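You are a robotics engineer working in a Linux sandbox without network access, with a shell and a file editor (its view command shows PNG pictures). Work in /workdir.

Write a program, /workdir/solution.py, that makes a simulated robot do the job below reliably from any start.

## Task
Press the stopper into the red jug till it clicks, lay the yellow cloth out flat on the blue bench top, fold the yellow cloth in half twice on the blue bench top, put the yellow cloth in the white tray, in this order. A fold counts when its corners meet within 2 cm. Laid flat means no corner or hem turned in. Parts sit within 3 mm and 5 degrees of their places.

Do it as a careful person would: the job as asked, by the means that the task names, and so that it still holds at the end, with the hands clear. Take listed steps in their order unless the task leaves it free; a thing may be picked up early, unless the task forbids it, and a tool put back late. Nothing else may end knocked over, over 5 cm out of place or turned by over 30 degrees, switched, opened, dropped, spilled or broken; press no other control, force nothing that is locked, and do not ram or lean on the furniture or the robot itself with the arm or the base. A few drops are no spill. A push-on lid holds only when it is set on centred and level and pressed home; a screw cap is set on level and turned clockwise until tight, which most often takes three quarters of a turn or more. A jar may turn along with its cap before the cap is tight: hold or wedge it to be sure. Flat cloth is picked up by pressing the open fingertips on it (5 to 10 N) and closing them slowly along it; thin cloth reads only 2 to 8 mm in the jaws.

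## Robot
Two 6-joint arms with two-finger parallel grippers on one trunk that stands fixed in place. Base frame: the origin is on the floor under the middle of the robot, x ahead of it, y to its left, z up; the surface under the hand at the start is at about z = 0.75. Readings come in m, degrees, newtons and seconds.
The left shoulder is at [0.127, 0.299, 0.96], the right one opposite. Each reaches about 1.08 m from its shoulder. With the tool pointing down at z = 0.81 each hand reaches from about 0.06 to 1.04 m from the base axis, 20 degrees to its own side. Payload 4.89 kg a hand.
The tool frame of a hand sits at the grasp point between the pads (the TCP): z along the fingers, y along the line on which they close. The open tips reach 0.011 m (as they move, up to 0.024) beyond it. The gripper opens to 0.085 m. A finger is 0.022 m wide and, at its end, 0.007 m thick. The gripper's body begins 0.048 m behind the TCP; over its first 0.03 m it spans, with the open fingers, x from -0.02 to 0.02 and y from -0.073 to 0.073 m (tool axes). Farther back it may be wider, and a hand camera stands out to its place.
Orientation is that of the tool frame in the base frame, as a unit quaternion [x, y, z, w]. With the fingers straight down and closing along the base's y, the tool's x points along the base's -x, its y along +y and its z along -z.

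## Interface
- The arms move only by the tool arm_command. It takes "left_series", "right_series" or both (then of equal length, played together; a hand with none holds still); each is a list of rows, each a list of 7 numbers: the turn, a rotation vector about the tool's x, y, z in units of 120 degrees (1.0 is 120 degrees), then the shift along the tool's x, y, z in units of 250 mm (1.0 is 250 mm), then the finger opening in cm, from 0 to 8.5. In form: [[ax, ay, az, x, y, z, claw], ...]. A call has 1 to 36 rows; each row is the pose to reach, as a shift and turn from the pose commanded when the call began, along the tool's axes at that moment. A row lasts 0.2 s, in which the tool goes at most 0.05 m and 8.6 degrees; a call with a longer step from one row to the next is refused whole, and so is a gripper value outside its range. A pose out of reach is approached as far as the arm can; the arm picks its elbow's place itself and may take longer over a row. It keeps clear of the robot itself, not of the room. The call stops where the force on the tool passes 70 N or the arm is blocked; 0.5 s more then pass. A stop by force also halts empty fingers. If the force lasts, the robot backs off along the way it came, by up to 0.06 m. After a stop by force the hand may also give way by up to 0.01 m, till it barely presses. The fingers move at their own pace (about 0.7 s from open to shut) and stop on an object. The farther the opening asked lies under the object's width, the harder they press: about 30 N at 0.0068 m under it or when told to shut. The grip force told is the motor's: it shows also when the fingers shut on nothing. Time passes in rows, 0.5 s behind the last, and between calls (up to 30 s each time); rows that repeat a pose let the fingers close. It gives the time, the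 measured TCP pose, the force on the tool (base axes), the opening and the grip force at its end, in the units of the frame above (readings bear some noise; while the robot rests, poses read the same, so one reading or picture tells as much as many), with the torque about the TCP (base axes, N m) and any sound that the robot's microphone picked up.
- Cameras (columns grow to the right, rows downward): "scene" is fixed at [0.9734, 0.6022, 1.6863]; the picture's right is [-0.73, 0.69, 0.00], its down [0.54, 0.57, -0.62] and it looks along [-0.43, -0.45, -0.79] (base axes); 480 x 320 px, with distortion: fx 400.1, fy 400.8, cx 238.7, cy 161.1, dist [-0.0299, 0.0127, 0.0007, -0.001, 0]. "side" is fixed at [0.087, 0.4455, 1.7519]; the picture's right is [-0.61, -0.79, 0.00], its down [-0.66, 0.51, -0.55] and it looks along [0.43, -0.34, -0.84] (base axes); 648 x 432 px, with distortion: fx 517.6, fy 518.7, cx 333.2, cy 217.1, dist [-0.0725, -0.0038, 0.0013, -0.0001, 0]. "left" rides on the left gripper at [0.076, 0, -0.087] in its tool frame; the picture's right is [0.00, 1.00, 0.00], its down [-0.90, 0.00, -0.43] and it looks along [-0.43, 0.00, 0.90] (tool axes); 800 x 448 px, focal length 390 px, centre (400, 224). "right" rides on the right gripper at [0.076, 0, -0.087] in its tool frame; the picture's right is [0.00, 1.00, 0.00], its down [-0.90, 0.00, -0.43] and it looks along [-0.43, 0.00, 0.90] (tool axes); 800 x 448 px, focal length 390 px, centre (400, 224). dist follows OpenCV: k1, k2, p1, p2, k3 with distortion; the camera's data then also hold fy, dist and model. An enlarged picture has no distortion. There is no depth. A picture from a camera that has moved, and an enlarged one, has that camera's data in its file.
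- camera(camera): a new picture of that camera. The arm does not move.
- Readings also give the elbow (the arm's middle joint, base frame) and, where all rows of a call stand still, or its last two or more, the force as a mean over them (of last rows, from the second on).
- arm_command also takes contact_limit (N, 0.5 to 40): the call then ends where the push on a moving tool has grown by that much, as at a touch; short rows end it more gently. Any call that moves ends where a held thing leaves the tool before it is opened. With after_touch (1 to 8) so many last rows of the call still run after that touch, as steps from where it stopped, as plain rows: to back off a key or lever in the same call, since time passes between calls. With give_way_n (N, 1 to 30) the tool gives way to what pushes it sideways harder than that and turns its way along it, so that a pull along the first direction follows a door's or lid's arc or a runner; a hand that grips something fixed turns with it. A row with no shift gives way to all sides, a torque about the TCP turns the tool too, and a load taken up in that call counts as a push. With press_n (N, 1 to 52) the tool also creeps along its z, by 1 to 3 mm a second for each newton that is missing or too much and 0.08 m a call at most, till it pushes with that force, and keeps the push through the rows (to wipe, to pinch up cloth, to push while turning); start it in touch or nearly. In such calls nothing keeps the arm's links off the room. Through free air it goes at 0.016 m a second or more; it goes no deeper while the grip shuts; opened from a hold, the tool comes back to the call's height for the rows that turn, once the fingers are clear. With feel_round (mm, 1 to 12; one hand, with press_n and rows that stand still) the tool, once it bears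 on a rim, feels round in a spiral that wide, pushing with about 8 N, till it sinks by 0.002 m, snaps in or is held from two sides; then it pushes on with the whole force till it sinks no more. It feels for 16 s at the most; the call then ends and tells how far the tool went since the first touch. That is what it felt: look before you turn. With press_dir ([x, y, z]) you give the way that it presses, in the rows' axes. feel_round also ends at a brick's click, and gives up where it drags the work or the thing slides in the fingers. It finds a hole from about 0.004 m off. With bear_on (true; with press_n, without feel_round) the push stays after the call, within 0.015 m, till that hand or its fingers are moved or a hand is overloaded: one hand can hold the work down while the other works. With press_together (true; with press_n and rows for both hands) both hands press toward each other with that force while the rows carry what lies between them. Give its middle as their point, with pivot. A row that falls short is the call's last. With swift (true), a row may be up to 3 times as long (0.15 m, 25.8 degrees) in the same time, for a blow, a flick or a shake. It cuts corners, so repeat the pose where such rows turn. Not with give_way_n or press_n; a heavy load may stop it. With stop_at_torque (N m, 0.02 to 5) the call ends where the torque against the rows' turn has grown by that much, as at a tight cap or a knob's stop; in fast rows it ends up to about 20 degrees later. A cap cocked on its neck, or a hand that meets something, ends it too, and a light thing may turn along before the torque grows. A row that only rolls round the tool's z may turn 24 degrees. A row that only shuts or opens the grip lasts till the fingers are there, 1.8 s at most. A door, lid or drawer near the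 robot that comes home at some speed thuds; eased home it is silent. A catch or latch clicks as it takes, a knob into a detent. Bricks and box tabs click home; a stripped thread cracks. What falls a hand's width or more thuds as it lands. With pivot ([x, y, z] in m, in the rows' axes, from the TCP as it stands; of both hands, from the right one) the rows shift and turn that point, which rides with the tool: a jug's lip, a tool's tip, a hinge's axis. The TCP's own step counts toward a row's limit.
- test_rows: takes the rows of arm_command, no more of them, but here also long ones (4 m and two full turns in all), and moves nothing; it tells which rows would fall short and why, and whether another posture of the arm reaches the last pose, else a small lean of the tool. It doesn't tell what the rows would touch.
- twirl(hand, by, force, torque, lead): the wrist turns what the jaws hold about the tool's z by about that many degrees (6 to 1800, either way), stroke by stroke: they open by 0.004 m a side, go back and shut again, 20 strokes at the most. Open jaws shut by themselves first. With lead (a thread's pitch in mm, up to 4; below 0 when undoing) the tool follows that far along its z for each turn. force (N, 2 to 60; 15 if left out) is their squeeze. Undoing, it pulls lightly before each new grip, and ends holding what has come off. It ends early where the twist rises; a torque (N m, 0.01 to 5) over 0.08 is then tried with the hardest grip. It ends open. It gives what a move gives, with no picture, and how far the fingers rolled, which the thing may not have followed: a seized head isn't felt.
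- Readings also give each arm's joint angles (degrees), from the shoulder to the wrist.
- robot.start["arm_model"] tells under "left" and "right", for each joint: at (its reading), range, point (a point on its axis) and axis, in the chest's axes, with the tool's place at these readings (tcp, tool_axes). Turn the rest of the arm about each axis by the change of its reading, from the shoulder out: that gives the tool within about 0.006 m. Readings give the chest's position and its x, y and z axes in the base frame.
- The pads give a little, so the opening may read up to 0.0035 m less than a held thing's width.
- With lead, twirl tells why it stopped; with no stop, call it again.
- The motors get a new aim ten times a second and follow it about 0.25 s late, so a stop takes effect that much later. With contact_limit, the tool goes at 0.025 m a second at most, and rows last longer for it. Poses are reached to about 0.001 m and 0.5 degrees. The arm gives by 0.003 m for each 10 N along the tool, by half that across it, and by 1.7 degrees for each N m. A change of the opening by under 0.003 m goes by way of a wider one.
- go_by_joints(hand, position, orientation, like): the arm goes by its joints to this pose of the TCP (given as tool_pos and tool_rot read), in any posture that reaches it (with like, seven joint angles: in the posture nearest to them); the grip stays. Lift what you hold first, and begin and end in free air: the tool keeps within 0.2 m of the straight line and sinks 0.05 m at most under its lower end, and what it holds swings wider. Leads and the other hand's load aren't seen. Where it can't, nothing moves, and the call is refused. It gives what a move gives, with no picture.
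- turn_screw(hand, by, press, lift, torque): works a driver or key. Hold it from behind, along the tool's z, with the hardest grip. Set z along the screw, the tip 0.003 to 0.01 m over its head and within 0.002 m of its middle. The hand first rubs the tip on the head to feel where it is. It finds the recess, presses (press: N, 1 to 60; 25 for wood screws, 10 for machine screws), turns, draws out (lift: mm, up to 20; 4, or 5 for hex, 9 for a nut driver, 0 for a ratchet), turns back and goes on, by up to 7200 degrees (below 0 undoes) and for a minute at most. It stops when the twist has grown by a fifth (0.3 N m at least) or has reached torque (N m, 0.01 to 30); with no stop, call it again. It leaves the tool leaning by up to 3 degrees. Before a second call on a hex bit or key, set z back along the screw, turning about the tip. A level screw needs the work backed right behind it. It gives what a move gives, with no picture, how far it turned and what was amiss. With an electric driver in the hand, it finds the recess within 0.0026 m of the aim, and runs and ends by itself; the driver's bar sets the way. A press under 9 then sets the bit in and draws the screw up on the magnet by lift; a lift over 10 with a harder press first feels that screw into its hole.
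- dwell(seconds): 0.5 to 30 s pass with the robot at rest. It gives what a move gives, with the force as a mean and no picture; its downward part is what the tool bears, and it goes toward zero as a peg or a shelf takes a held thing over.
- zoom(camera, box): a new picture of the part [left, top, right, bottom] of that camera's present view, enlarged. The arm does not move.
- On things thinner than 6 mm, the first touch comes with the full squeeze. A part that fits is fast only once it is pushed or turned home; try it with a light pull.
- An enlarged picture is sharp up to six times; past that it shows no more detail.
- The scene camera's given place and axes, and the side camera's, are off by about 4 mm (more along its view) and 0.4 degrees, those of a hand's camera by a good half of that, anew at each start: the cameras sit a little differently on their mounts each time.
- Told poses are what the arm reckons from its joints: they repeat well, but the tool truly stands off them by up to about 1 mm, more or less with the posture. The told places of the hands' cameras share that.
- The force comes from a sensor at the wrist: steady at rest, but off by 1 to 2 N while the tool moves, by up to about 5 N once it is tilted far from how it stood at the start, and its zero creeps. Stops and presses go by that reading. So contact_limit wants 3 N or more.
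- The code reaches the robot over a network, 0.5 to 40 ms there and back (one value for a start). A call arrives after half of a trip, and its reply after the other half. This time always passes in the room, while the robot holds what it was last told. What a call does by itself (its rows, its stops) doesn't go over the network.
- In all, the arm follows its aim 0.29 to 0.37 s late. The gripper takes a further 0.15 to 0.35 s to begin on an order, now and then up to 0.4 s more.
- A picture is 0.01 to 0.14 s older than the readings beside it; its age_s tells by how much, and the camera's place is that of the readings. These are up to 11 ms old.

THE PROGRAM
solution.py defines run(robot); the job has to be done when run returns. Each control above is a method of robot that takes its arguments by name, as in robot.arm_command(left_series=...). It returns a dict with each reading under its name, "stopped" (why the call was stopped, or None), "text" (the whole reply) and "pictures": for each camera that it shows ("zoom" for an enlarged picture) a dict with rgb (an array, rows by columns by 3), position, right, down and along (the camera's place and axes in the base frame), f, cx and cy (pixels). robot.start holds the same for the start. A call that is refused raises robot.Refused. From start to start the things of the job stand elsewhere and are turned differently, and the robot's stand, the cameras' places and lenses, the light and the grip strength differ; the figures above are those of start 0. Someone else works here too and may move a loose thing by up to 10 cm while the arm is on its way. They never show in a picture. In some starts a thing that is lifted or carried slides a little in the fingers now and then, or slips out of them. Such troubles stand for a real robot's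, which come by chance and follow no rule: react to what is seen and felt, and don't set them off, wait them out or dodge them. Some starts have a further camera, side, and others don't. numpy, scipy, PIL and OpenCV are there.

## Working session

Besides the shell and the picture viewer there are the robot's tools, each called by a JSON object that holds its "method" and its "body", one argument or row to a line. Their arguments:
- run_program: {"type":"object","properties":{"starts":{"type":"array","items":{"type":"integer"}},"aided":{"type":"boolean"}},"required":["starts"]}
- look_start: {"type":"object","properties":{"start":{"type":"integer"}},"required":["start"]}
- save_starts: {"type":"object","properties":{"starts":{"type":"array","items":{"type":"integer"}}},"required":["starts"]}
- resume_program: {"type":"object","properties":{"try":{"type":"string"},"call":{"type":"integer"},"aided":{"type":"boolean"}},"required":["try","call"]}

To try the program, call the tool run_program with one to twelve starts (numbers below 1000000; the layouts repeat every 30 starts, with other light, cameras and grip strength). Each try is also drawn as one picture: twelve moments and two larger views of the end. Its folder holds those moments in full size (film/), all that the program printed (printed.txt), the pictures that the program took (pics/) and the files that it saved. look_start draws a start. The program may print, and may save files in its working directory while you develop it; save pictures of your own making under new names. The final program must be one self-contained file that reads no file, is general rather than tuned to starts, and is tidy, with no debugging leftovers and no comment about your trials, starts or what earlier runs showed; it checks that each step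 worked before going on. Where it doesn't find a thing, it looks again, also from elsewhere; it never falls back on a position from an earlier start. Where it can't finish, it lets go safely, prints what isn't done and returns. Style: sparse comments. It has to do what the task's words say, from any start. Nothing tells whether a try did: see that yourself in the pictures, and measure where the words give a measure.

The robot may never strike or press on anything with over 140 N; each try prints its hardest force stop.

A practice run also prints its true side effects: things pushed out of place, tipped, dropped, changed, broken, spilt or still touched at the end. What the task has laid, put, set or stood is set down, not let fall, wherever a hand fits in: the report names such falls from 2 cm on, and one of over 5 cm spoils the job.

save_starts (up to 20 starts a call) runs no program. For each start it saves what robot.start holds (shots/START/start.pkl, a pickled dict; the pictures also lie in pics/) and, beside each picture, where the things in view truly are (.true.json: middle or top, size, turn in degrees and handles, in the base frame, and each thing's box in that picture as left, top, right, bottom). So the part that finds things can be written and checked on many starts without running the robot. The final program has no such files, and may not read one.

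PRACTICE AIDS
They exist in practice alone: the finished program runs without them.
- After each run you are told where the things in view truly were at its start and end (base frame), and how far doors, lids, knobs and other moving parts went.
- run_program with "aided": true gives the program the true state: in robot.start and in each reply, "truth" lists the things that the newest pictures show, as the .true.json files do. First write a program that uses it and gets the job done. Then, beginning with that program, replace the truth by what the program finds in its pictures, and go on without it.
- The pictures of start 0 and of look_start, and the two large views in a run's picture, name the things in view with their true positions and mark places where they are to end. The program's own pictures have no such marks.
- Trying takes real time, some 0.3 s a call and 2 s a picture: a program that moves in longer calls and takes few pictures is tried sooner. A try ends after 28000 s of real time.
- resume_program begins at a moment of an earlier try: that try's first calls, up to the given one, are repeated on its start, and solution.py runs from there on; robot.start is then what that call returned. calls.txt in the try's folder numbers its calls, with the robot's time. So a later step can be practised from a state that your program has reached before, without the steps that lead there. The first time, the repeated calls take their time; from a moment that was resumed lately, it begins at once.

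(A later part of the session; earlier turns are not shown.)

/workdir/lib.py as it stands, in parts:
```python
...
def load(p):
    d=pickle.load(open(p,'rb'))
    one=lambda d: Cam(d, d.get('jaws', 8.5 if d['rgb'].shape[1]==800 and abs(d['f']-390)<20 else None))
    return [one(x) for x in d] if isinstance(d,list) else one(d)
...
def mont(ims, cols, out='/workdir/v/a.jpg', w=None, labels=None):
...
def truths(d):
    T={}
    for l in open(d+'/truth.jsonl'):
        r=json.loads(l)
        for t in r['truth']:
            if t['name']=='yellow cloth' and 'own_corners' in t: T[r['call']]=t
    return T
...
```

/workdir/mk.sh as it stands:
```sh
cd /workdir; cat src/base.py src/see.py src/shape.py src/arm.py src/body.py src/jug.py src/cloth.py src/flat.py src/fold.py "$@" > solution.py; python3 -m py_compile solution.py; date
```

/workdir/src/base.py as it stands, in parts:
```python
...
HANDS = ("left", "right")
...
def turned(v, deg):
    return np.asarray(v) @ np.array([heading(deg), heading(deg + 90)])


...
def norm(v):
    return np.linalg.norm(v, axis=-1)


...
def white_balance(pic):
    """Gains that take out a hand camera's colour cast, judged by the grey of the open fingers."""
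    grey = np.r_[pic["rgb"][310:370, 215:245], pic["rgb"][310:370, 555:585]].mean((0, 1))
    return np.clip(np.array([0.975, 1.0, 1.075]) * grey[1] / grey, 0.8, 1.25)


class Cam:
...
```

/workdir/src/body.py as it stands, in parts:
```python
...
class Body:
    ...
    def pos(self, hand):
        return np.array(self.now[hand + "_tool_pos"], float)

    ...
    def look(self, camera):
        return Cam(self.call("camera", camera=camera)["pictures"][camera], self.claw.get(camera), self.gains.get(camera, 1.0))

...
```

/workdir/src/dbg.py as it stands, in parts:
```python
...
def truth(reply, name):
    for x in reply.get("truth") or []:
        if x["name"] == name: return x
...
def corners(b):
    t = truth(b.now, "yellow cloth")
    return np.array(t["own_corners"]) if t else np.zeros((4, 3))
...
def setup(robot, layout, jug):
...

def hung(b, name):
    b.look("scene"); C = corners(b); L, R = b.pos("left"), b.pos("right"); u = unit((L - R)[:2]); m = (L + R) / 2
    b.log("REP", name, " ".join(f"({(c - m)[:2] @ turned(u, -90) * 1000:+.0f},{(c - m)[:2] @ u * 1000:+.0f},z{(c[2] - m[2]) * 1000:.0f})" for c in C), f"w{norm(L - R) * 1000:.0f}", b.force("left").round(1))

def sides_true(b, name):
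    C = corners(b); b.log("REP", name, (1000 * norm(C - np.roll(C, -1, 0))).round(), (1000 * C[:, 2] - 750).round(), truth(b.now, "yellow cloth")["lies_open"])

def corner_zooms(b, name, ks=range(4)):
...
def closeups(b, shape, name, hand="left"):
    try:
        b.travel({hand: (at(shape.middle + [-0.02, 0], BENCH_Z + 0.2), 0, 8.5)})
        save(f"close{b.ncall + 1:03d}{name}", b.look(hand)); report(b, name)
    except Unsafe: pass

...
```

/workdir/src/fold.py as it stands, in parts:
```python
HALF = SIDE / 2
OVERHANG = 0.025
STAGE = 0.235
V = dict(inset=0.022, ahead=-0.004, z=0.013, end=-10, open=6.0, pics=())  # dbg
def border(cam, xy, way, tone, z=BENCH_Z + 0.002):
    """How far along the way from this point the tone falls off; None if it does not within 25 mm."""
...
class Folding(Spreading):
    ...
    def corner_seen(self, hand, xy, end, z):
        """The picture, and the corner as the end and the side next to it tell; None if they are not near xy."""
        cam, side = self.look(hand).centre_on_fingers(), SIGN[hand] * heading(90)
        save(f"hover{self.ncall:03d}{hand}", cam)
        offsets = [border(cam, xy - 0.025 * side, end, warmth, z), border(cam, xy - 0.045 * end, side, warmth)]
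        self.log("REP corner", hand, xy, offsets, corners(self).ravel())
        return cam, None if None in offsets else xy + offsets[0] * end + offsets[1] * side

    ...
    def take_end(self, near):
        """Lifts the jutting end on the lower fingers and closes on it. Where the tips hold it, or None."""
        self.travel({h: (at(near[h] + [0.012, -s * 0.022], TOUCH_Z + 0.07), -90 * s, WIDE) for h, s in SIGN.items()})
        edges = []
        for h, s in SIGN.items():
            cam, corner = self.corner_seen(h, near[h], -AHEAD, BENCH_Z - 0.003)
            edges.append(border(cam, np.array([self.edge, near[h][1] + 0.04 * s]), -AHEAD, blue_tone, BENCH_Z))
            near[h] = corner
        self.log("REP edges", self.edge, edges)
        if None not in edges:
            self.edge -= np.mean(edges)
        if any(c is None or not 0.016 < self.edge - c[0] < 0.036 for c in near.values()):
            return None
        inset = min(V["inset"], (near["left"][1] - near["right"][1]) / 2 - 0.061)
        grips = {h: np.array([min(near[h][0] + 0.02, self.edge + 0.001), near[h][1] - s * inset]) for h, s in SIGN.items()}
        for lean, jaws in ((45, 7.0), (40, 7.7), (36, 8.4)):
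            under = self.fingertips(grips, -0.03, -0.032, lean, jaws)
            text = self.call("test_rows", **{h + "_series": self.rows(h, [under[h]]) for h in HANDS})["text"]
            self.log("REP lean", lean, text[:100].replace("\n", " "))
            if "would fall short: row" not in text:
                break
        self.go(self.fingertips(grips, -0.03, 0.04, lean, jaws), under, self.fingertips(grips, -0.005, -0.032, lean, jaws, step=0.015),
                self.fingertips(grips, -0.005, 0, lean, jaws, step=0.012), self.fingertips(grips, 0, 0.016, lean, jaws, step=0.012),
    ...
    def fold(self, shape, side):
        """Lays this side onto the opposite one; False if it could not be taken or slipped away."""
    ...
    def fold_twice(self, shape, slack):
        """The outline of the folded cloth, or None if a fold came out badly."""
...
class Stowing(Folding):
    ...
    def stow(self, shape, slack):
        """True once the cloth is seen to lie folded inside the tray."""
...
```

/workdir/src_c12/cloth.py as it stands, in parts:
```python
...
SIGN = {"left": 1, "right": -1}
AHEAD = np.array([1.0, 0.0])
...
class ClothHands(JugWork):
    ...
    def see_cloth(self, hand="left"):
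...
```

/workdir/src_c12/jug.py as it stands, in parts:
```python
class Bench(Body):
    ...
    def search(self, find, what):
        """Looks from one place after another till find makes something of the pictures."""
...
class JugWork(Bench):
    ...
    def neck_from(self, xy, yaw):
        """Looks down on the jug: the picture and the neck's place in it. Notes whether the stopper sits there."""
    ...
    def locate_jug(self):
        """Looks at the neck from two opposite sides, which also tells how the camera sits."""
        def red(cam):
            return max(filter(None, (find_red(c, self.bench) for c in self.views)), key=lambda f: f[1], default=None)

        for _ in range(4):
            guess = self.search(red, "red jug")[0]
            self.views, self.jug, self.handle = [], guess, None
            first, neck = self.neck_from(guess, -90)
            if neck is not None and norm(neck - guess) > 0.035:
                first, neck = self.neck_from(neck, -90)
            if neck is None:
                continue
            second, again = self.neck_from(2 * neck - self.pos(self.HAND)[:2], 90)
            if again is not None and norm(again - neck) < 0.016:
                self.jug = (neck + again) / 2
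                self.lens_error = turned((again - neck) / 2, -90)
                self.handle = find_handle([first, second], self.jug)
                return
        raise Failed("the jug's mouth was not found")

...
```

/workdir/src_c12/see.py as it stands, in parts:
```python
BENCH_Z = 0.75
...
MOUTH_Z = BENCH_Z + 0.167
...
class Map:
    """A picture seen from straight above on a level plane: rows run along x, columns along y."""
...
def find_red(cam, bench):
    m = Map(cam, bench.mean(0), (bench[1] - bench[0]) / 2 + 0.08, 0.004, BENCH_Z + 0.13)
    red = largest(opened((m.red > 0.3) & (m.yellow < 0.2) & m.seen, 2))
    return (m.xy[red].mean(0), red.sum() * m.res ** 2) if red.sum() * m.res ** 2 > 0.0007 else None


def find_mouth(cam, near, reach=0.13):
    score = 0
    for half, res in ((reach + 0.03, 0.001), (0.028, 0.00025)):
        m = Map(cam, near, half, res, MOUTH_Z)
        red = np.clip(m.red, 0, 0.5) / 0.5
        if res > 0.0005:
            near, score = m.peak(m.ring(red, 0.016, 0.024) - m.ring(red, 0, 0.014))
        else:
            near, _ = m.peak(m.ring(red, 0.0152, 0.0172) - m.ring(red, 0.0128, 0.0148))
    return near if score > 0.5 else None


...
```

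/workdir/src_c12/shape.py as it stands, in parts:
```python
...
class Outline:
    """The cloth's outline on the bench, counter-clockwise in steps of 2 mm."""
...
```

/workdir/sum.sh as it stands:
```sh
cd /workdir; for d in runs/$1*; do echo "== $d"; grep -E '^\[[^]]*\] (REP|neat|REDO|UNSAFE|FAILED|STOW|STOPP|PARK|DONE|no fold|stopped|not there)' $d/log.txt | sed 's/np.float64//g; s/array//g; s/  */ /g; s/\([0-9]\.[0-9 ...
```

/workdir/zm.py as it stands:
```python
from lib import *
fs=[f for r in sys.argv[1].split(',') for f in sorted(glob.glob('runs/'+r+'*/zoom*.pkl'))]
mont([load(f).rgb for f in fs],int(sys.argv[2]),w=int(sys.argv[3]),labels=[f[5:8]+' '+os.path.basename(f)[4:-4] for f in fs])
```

```bash
cd /workdir && python3 - <<'E'
s=open('src/see.py').read()
s=s.replace('''    for half, res in ((reach + 0.03, 0.001), (0.028, 0.00025)):
        m = Map(cam, near, half, res, MOUTH_Z)
        red = np.clip(m.red, 0, 0.5) / 0.5
''','''    for half, res, full in ((reach + 0.03, 0.001, 0.7), (0.028, 0.00025, 0.5)):
        m = Map(cam, near, half, res, MOUTH_Z)
        red = np.clip(m.red / full, 0, 1)
''').replace("return near if score > 0.5 else None","return near if score > 0.45 else None")
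open('src/see.py','w').write(s)
s=open('src/jug.py').read()
a=s.index('        def red(cam):'); b=s.index('                self.handle = find_handle')
s=s[:a]+'''        def red(_):
            return max(filter(None, (find_red(cam, self.bench) for cam in self.views)), key=lambda f: f[1], default=None)

        for yaw in (-90, -90, -60, -120, -75):
            guess = self.search(red, "red jug")[0]
            self.views, self.jug, self.handle = [], guess, None
            first, neck = self.neck_from(guess, yaw)
            if neck is not None and norm(neck - guess) > 0.035:
                first, neck = self.neck_from(neck, yaw)
            if neck is None:
                continue
            second, again = self.neck_from(2 * neck - self.pos(self.HAND)[:2], yaw + 180)
            if again is not None and norm(again - neck) < 0.016:
                self.jug = (neck + again) / 2
                self.lens_error = turned((neck - again) / 2, -yaw)
'''+s[b:]
open('src/jug.py','w').write(s)
s=open('src/fold.py').read()
s=s.replace("OVERHANG = 0.025","OVERHANG = 0.028")
a=s.index('        edges = []\n'); b=s.index('        inset = min(')
s=s[:a]+'''        edges, seen = [], {}
        for h, s in SIGN.items():
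            cam, seen[h] = self.corner_seen(h, near[h], -AHEAD, BENCH_Z - 0.003)
            edges.append(border(cam, np.array([self.edge, near[h][1] + 0.04 * s]), -AHEAD, blue_tone, BENCH_Z))
        self.log("REP edges", self.edge, edges)
        if None not in edges:
            self.edge -= np.mean(edges)
        if any(c is None or not 0.006 < self.edge - c[0] < 0.04 for c in seen.values()):
            return None
        for h, corner in seen.items():  # a drooping end looks shorter than it is
            near[h] = np.array([min(corner[0], near[h][0] + 0.005), corner[1]])
'''+s[b:]
s=s.replace("min(near[h][0] + 0.02, self.edge + 0.001)","min(near[h][0] + 0.022, self.edge)")
open('src/fold.py','w').write(s)
s=open('src/dbg.py').read()
s=s.replace('''def sides_true(b, name):
''','''def sides_true(b, name):
    if not truth(b.now, "yellow cloth"): return b.log("REP", name)
''').replace('''def hung(b, name):
''','''def hung(b, name):
    if not b.now.get("truth"): return b.log("REP", name)
''')
open('src/dbg.py','w').write(s)
E
cat > src/e17.py <<'E'

import glob as _glob
exec(open("/workdir/exp.py").read())
@guarded
def run(robot):
    b = setup(robot, LAYOUT, JUG)
    b.gains = {h: white_balance(dict(rgb=cv2.imread(os.path.dirname(VIEW) + f"/pics/000_{h}.png")[:, :, ::-1])) for h in HANDS}
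    try:
        V.update(OVER)
        b.claw = dict(left=8.5, right=8.5)
        shape = Outline([Cam(p, 8.5) for p in _pickle.load(open(VIEW, "rb"))], np.array(AT), 0.32, b.bench)
        b.look("scene"); b.log("REP start", corners(b).ravel())
        shape = b.fold_twice(shape, 0)
        if shape and STOW:
            b.log("REP stowed", b.stow(shape, 0)); closeups(b, b.see_cloth("right"), "tray", "right")
    except Unsafe:
        b.log("REP unsafe", b.why); raise
    finally:
        b.log("ENDED")
E
cat > exp.py <<'E'
import os
LAYOUT, JUG, VIEW, AT = 21, (0.49, 0.517), "/workdir/runs/072_start51/view107.pkl", (0.64, 0.038)
OVER = dict(pics=("grip", "laid", "open")); STOW = True
E
sh mk.sh src/dbg.py src/e17.py
```

```text
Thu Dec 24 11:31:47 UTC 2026
```

{"method": "resume_program", "body": {
  "try": "072_start51",
  "call": 107,
  "aided": true
}}

```text
start 51: the program ran to its end; ended at 357 s after 82 calls; force stops 0; side effects: none; picture: runs/092_start51/film.png
truly, at the start (base frame, m): small red jug middle [0.533, 0.198, 0.842], turned 8.0 degrees; small black stopper middle [0.697, 0.394, 0.77], turned 121.0 degrees; yellow cloth middle [0.81, 0.225, 0.77], its own corners [[0.727, 0.273, 0.76], [0.728, 0.157, 0.767], [0.799, 0.073, 0.753], [0.86, 0.32, 0.751]], 32% lying open; blue bench top top [0.775, -0.02, 0.75], turned -90.0 degrees; tray top [0.645, -0.34, 0.754], turned -90.0 degrees; white tray middle [0.645, -0.34, 0.766], turned -90.0 degrees
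truly, at the end (base frame, m): small red jug middle [0.478, 0.514, 0.842], turned 8.0 degrees; small black stopper middle [0.49, 0.516, 0.931], turned 120.0 degrees; yellow cloth middle [0.63, -0.331, 0.758], its own corners [[0.551, -0.249, 0.758], [0.549, -0.25, 0.757], [0.544, -0.25, 0.757], [0.547, -0.284, 0.764]], 27% lying open; blue bench top top [0.775, -0.02, 0.75], turned -90.0 degrees; tray top [0.645, -0.34, 0.754], turned -90.0 degrees; white tray middle [0.645, -0.34, 0.766], turned -90.0 degrees
```

```bash
cd /workdir && sh sum.sh 092 && python3 zm.py 092 4 400
```

```text
== runs/092_start51
[223.5 c1] REP start [ 0.467 0.204 0.751 0.485 -0.13 0.751 0.814 -0.118 0.751 0.799 0.205 0.751]
[223.5 c1] REP flat [334. 329. 323. 332.] [1. 1. 1. 1.] 0.99
[236.0 c8] REP corner left [0.402 0.1687] [(-0.0079), (-0.0029)] [ 0.41 0.166 0.739 0.414 -0.164 0.733 0.735 -0.173 0.752 0.736 0.153 0.751]
[236.0 c9] REP corner right [ 0.402 -0.1687] [(-0.0124), (2.7755e-17)] [ 0.41 0.166 0.739 0.414 -0.164 0.733 0.735 -0.173 0.752 0.736 0.153 0.751]
[236.0 c9] REP edges 0.4300 [(0.0025), (0.0045)]
[236.0 c10] REP lean 45 every row is in reach
[241.7 c11] REP gripped [(0.0016, 39.8), (0.0016, 40.2)] {'left': ([0.4265, 0.1437]), 'right': ([ 0.4265, -0.1467])} [ 0.414 0.162 0.778 0.411 -0.155 0.783 0.735 -0.174 0.752 0.736 0.153 0.751]
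[244.8 c15] REP top [0.0016, 0.0016] (-0,+163,z-6) (+1,-154,z-1) (+169,-160,z-149) (+157,+167,z-149) w292 [-0.1 0. 0.2]
[244.8 c16] REP corner left [0.7377 0.1439] [(-0.0039), (0.0080)] [ 0.576 0.152 0.894 0.572 -0.165 0.899 0.74 -0.174 0.751 0.734 0.153 0.751]
[244.8 c17] REP corner right [ 0.7303 -0.1827] [(0.0040), (-0.0049)] [ 0.576 0.152 0.894 0.572 -0.165 0.899 0.74 -0.174 0.751 0.734 0.153 0.751]
[248.1 c20] REP laid [ 0.713 0.151 0.781 0.715 -0.166 0.787 0.747 -0.174 0.751 0.734 0.153 0.751] [ 0.1 -0.4 1. ] [ 0.2 0.5 -0.4]
[249.9 c23] REP opened [ 0.727 0.158 0.755 0.742 -0.168 0.756 0.747 -0.174 0.752 0.735 0.153 0.751]
[255.8 c26] neat? -177:342/1/5 -88:161/4/0 2:337/3/2 90:166/2/4
[255.8 c26] REP seen spread 333 (-11,-166,z5) (+4,+160,z6) (+9,+166,z2) (-3,-161,z1)
[275.9 c33] neat? -179:166/2/7 -89:337/1/3 -0:166/6/1 91:340/1/4
[275.9 c33] REP seen spread 337 (-168,+8,z3) (+162,-1,z5) (+169,-6,z2) (-163,-0,z1)
[288.7 c40] REP corner left [0.3985 0.083 ] [(-0.0009), (0.0040)] [0.401 0.079 0.744 0.729 0.084 0.755 0.736 0.088 0.752 0.409 0.086 0.74 ]
[288.7 c41] REP corner right [ 0.3985 -0.083 ] [(-0.0004), (-0.0009)] [0.401 0.079 0.744 0.729 0.084 0.755 0.736 0.088 0.752 0.409 0.086 0.74 ]
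[288.7 c41] REP edges 0.4265 [(-0.0004), (0.0010)]
[288.7 c42] REP lean 45 every row is in reach
[294.5 c43] REP gripped [(0.002, 39.5), (0.002, 39.9)] {'left': ([0.4215, 0.065 ]), 'right': ([ 0.421, -0.06 ])} [0.408 0.077 0.779 0.729 0.084 0.755 0.736 0.088 0.752 0.413 0.084 0.774]
[297.6 c47] REP top [0.002, 0.002] (-0,+74,z-6) (+156,+85,z-145) (+163,+89,z-148) (-1,+80,z-11) w123 [ 0. -0.5 -0.1]
[297.6 c48] REP corner left [0.7389 0.0841] [(-0.0024), (0.0030)] [0.573 0.076 0.894 0.729 0.084 0.755 0.736 0.088 0.752 0.572 0.082 0.889]
[297.6 c49] REP corner right [ 0.7359 -0.0822] [(0.0010), (-0.0054)] [0.573 0.076 0.894 0.729 0.084 0.755 0.736 0.088 0.752 0.572 0.082 0.889]
[300.9 c52] REP laid [0.713 0.079 0.781 0.738 0.083 0.754 0.742 0.087 0.754 0.712 0.086 0.776] [-0.7 -0.9 3.9] [-0.7 2.1 2.4]
[302.9 c55] REP opened [0.74 0.081 0.755 0.738 0.084 0.753 0.742 0.088 0.753 0.727 0.088 0.759]
[308.8 c58] neat? 179:173/1/1 -88:166/2/5 -1:168/6/1 90:166/1/4
[308.8 c58] REP seen spread 16 (+3,+4,z5) (+1,+1,z3) (+5,-3,z3) (-10,-3,z9)
[329.8 c67] neat? -179:166/1/4 -90:173/1/2 2:165/1/6 90:171/2/5
[329.8 c67] REP seen spread 16 (+4,+3,z5) (+1,+1,z3) (+5,-3,z3) (-10,-3,z9)
[342.4 c73] REP scooped 0.0016 None
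[353.2 c78] neat? -174:188/2/6 -80:167/2/6 6:168/2/2 93:169/1/0
[353.2 c78] REP seen spread 36 (+9,+3,z8) (+8,+1,z7) (+8,-4,z7) (-26,-1,z14)
[353.2 c78] REP stowed True
[357.4 c82] REP tray spread 36 (+9,+3,z8) (+8,+1,z7) (+8,-4,z7) (-26,-1,z14)
```

View /workdir/v/a.jpg

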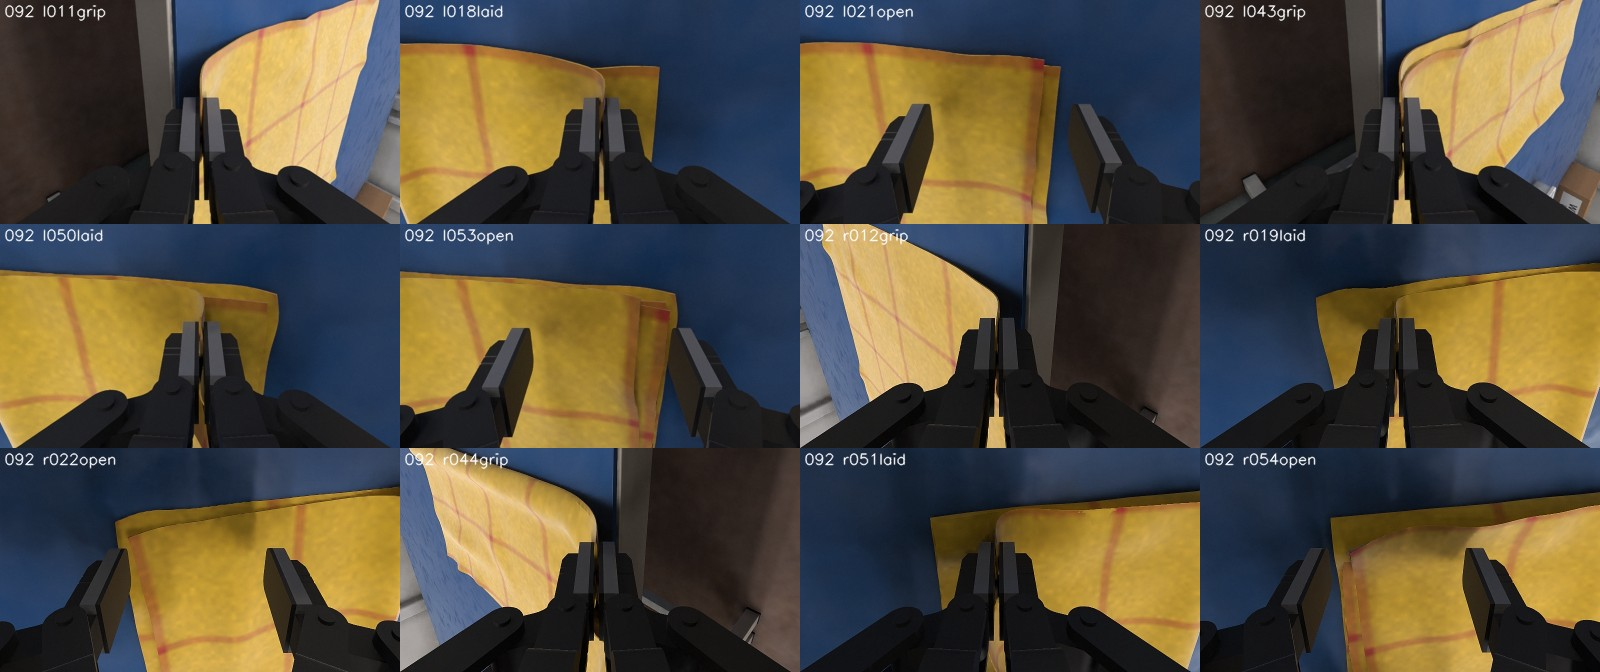

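```bash
cd /workdir && ls runs/092_start51/; sed -n '/c58 /,$p' runs/092_start51/log.txt | cut -c1-220; python3 -c "
from lib import *
T=truths('runs/092_start51')
for k in T:
    if k>=50: print(k,(np.array(T[k]['own_corners'])*1000).ravel())
fs=sorted(glob.glob('runs/092_start51/close*.pkl')+glob.glob('runs/092_start51/view0[5-9]*.pkl')+glob.glob('runs/092_start51/hover07*.pkl'))
mont([(lambda c:(c[0] if isinstance(c,list) else c).rgb)(load(f)) for f in fs],2,out='v/b.jpg',w=800,labels=fs)"
```

```text
calls.txt
close082tray.pkl
film
film.png
hover008left.pkl
hover009right.pkl
hover016left.pkl
hover017right.pkl
hover040left.pkl
hover041right.pkl
hover048left.pkl
hover049right.pkl
hover069right.pkl
log.txt
pics
printed.txt
solution.py
tray060.pkl
truth.jsonl
view026.pkl
view033.pkl
view058.pkl
view067.pkl
view078.pkl
view080.pkl
zooml011grip.pkl
zooml018laid.pkl
zooml021open.pkl
zooml043grip.pkl
zooml050laid.pkl
zooml053open.pkl
zoomr012grip.pkl
zoomr019laid.pkl
zoomr022open.pkl
zoomr044grip.pkl
zoomr051laid.pkl
zoomr054open.pkl
      c58 camera {'camera': 'left'}
[308.8 448s c58] view 0.2565738471820004 (True, array([0.6589, 0.0009]))
[308.8 448s c58] neat? 179:173/1/1 -88:166/2/5 -1:168/6/1 90:166/1/4
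[308.8 448s c58] REP seen spread 16 (+3,+4,z5) (+1,+1,z3) (+5,-3,z3) (-10,-3,z9)
      c59 t312.5 {} l:14 p[0.459  0.5001 1.0593] a[ 0. -0.  0.] f[ 0.6 -0.6 -0.1] g0.0852 0.2 r:14 p[ 0.5052 -0.3192  1.2199] a[-0. -0.  0.] f[ 0.5  0.8 -0.4] g0.0848 0.1 
      c60 camera {'camera': 'right'}
[312.5 451s c60] tray (array([ 0.639, -0.342]), array([0.117, 0.117]), 0.0, np.True_) (array([ 0.645, -0.34 ]), array([0.115, 0.115]), 0.0, True)
      c61 t316.6 {} r:16 p[0.6578 0.0011 0.8136] a[-1. -0.  0.] f[ 0.6  0.7 -0.6] g0.0848 0.0 
      c62 t318.2 {} r:4 p[0.6587 0.0005 0.7677] a[-1.  0. -0.] f[ 2.2  0.4 -0.1] g0.0848 0.0 
      c63 t319.7 {'press_n': 4} r:4 p[0.6592 0.0007 0.763 ] a[-1.  0. -0.] f[ 0.2 -0.4  2.5] g0.0852 0.9 
      c64 t324.5 {'press_n': 4} r:20 p[ 0.6383 -0.024   0.7625] a[90. -0.  0.] f[0.6 0.7 3.8] g0.0852 3.0 
[324.5 470s c64] rubbed None
      c65 t325.8 {} r:3 p[ 0.6384 -0.0245  0.811 ] a[90. -0.  0.] f[ 1.1  1.  -0.2] g0.0848 0.1 
      c66 t329.8 {} l:16 p[0.46   0.5    1.0597] a[ 0. -0.  0.] f[ 0.1 -0.6 -0.4] g0.0852 0.1 r:16 p[ 0.5074 -0.0435  1.2   ] a[0. 0. 0.] f[ 0.1  1.2 -0.7] g0.0848 0.1 
      c67 camera {'camera': 'right'}
[329.8 477s c67] view 0.2563778124303853 (True, array([ 0.6313, -0.0277]))
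[329.8 477s c67] neat? -179:166/1/4 -90:173/1/2 2:165/1/6 90:171/2/5
[329.8 477s c67] REP seen spread 16 (+4,+3,z5) (+1,+1,z3) (+5,-3,z3) (-10,-3,z9)
      c68 t332.9 {} r:11 p[ 0.6321 -0.1112  0.8441] a[ 0. -0. -0.] f[ 0.9  0.9 -0.3] g0.0449 0.1 
      c69 camera {'camera': 'right'}
[332.9 479s c69] spine off -0.001503737330407148
      c70 t336.1 {} r:12 p[ 0.6331 -0.1291  0.7816] a[ 0.  0. 45.] f[ 0.7  1.3 -0.8] g0.0248 0.1 
      c71 t338.1 {} r:6 p[ 0.633  -0.1048  0.7813] a[ 0.  0. 45.] f[-0.2  0.9 -1. ] g0.0248 0.0 
      c72 t341.0 {} r:8 p[ 0.633  -0.1049  0.7813] a[ 0. -0. 45.] f[0.4 1.6 0.9] g0.0016 39.7 
      c73 t342.4 {} r:3 p[ 0.6331 -0.1053  0.8212] a[ 0. -0. 45.] f[ 1.5  1.6 -0.2] g0.0016 40.1 
[342.4 499s c73] REP scooped 0.0016 None
      c74 t347.3 {} r:21 p[ 0.6393 -0.4129  0.7911] a[0. 0. 5.] f[0.5 1.3 1.8] g0.0016 39.8 
      c75 t348.7 {} r:1 p[ 0.6393 -0.4127  0.791 ] a[0. 0. 5.] f[ 0.4  0.3 -0.4] g0.0256 0.1 
      c76 t350.0 {} r:3 p[ 0.6389 -0.418   0.8502] a[0. 0. 5.] f[ 0.5  0.5 -1. ] g0.0256 0.0 
      c77 t353.2 {} l:12 p[0.4598 0.5    1.0605] a[ 0. -0.  0.] f[ 0.3 -0.4  0. ] g0.0852 0.1 r:12 p[ 0.5089 -0.3612  1.2006] a[ 0. -0.  0.] f[ 1.1  0.8 -1.1] g0.0852 0.1 
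      c78 camera {'camera': 'right'}
[353.2 536s c78] view 0.2680686121630652 (True, array([ 0.6281, -0.3328]))
[353.2 536s c78] neat? -174:188/2/6 -80:167/2/6 6:168/2/2 93:169/1/0
[353.2 536s c78] REP seen spread 36 (+9,+3,z8) (+8,+1,z7) (+8,-4,z7) (-26,-1,z14)
[353.2 536s c78] REP stowed True
      c79 t354.6 {} l:3 p[0.4599 0.5002 1.0598] a[ 0.  0. -1.] f[ 0.5 -0.7  0. ] g0.0852 0.1 r:3 p[ 0.4978 -0.3536  1.1995] a[ 0. -0.  0.] f[ 0.9  1.  -0.8] g0.0852 0.0 
      c80 camera {'camera': 'right'}
[354.6 538s c80] view 0.2687992871463577 (True, array([ 0.6284, -0.3327]))
      c81 t357.4 {} r:9 p[ 0.6097 -0.3326  0.9508] a[0. 0. 0.] f[0.2 0.8 0.1] g0.0852 0.2 
      c82 camera {'camera': 'right'}
[357.4 540s c82] REP tray spread 36 (+9,+3,z8) (+8,+1,z7) (+8,-4,z7) (-26,-1,z14)
[357.4 540s c82] ENDED
50 [713.  79. 781. 738.  83. 754. 742.  87. 754. 712.  86. 776.]
51 [713.  79. 781. 738.  83. 754. 742.  87. 754. 712.  86. 776.]
52 [713.  79. 781. 738.  83. 754. 742.  87. 754. 712.  86. 776.]
53 [740.  81. 755. 738.  84. 753. 742.  88. 753. 727.  88. 759.]
54 [740.  81. 755. 738.  84. 753. 742.  88. 753. 727.  88. 759.]
55 [740.  81. 755. 738.  84. 753. 742.  88. 753. 727.  88. 759.]
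56 [740.  81. 755. 738.  84. 753. 742.  88. 753. 727.  88. 759.]
57 [740.  81. 755. 738.  84. 753. 742.  88. 753. 727.  88. 759.]
58 [740.  81. 755. 738.  84. 753. 742.  88. 753. 727.  88. 759.]
59 [740.  81. 755. 738.  84. 753. 742.  88. 753. 727.  88. 759.]
60 [740.  81. 755. 738.  84. 753. 742.  88. 753. 727.  88. 759.]
61 [740.  81. 755. 738.  84. 753. 742.  88. 753. 727.  88. 759.]
62 [740.  81. 755. 738.  84. 753. 742.  88. 753. 727.  88. 759.]
63 [740.  81. 755. 738.  84. 753. 742.  88. 753. 727.  88. 759.]
64 [557.  56. 755. 555.  54. 753. 551.  58. 753. 551.  42. 759.]
65 [557.  56. 755. 555.  53. 753. 551.  57. 753. 551.  42. 759.]
66 [557.  56. 755. 555.  53. 753. 551.  57. 753. 551.  42. 759.]
67 [557.  56. 755. 555.  53. 753. 551.  57. 753. 551.  42. 759.]
68 [557.  56. 755. 555.  53. 753. 551.  57. 753. 551.  42. 759.]
69 [557.  56. 755. 555.  53. 753. 551.  57. 753. 551.  42. 759.]
70 [557.  56. 755. 555.  53. 753. 551.  57. 753. 551.  42. 759.]
71 [557.  57. 755. 554.  55. 754. 551.  58. 753. 551.  44. 759.]
72 [557.  65. 755. 555.  63. 754. 551.  66. 753. 551.  48. 760.]
73 [557.  63. 755. 555.  61. 753. 551.  65. 753. 551.  39. 760.]
74 [ 551. -249.  758.  549. -250.  757.  544. -250.  757.  547. -284.  764.]
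75 [ 551. -249.  758.  549. -250.  757.  544. -250.  757.  547. -284.  764.]
76 [ 551. -249.  758.  549. -250.  757.  544. -250.  757.  547. -284.  764.]
77 [ 551. -249.  758.  549. -250.  757.  544. -250.  757.  547. -284.  764.]
78 [ 551. -249.  758.  549. -250.  757.  544. -250.  757.  547. -284.  764.]
79 [ 551. -249.  758.  549. -250.  757.  544. -250.  757.  547. -284.  764.]
80 [ 551. -249.  758.  549. -250.  757.  544. -250.  757.  547. -284.  764.]
81 [ 551. -249.  758.  549. -250.  757.  544. -250.  757.  547. -284.  764.]
82 [ 551. -249.  758.  549. -250.  757.  544. -250.  757.  547. -284.  764.]
```

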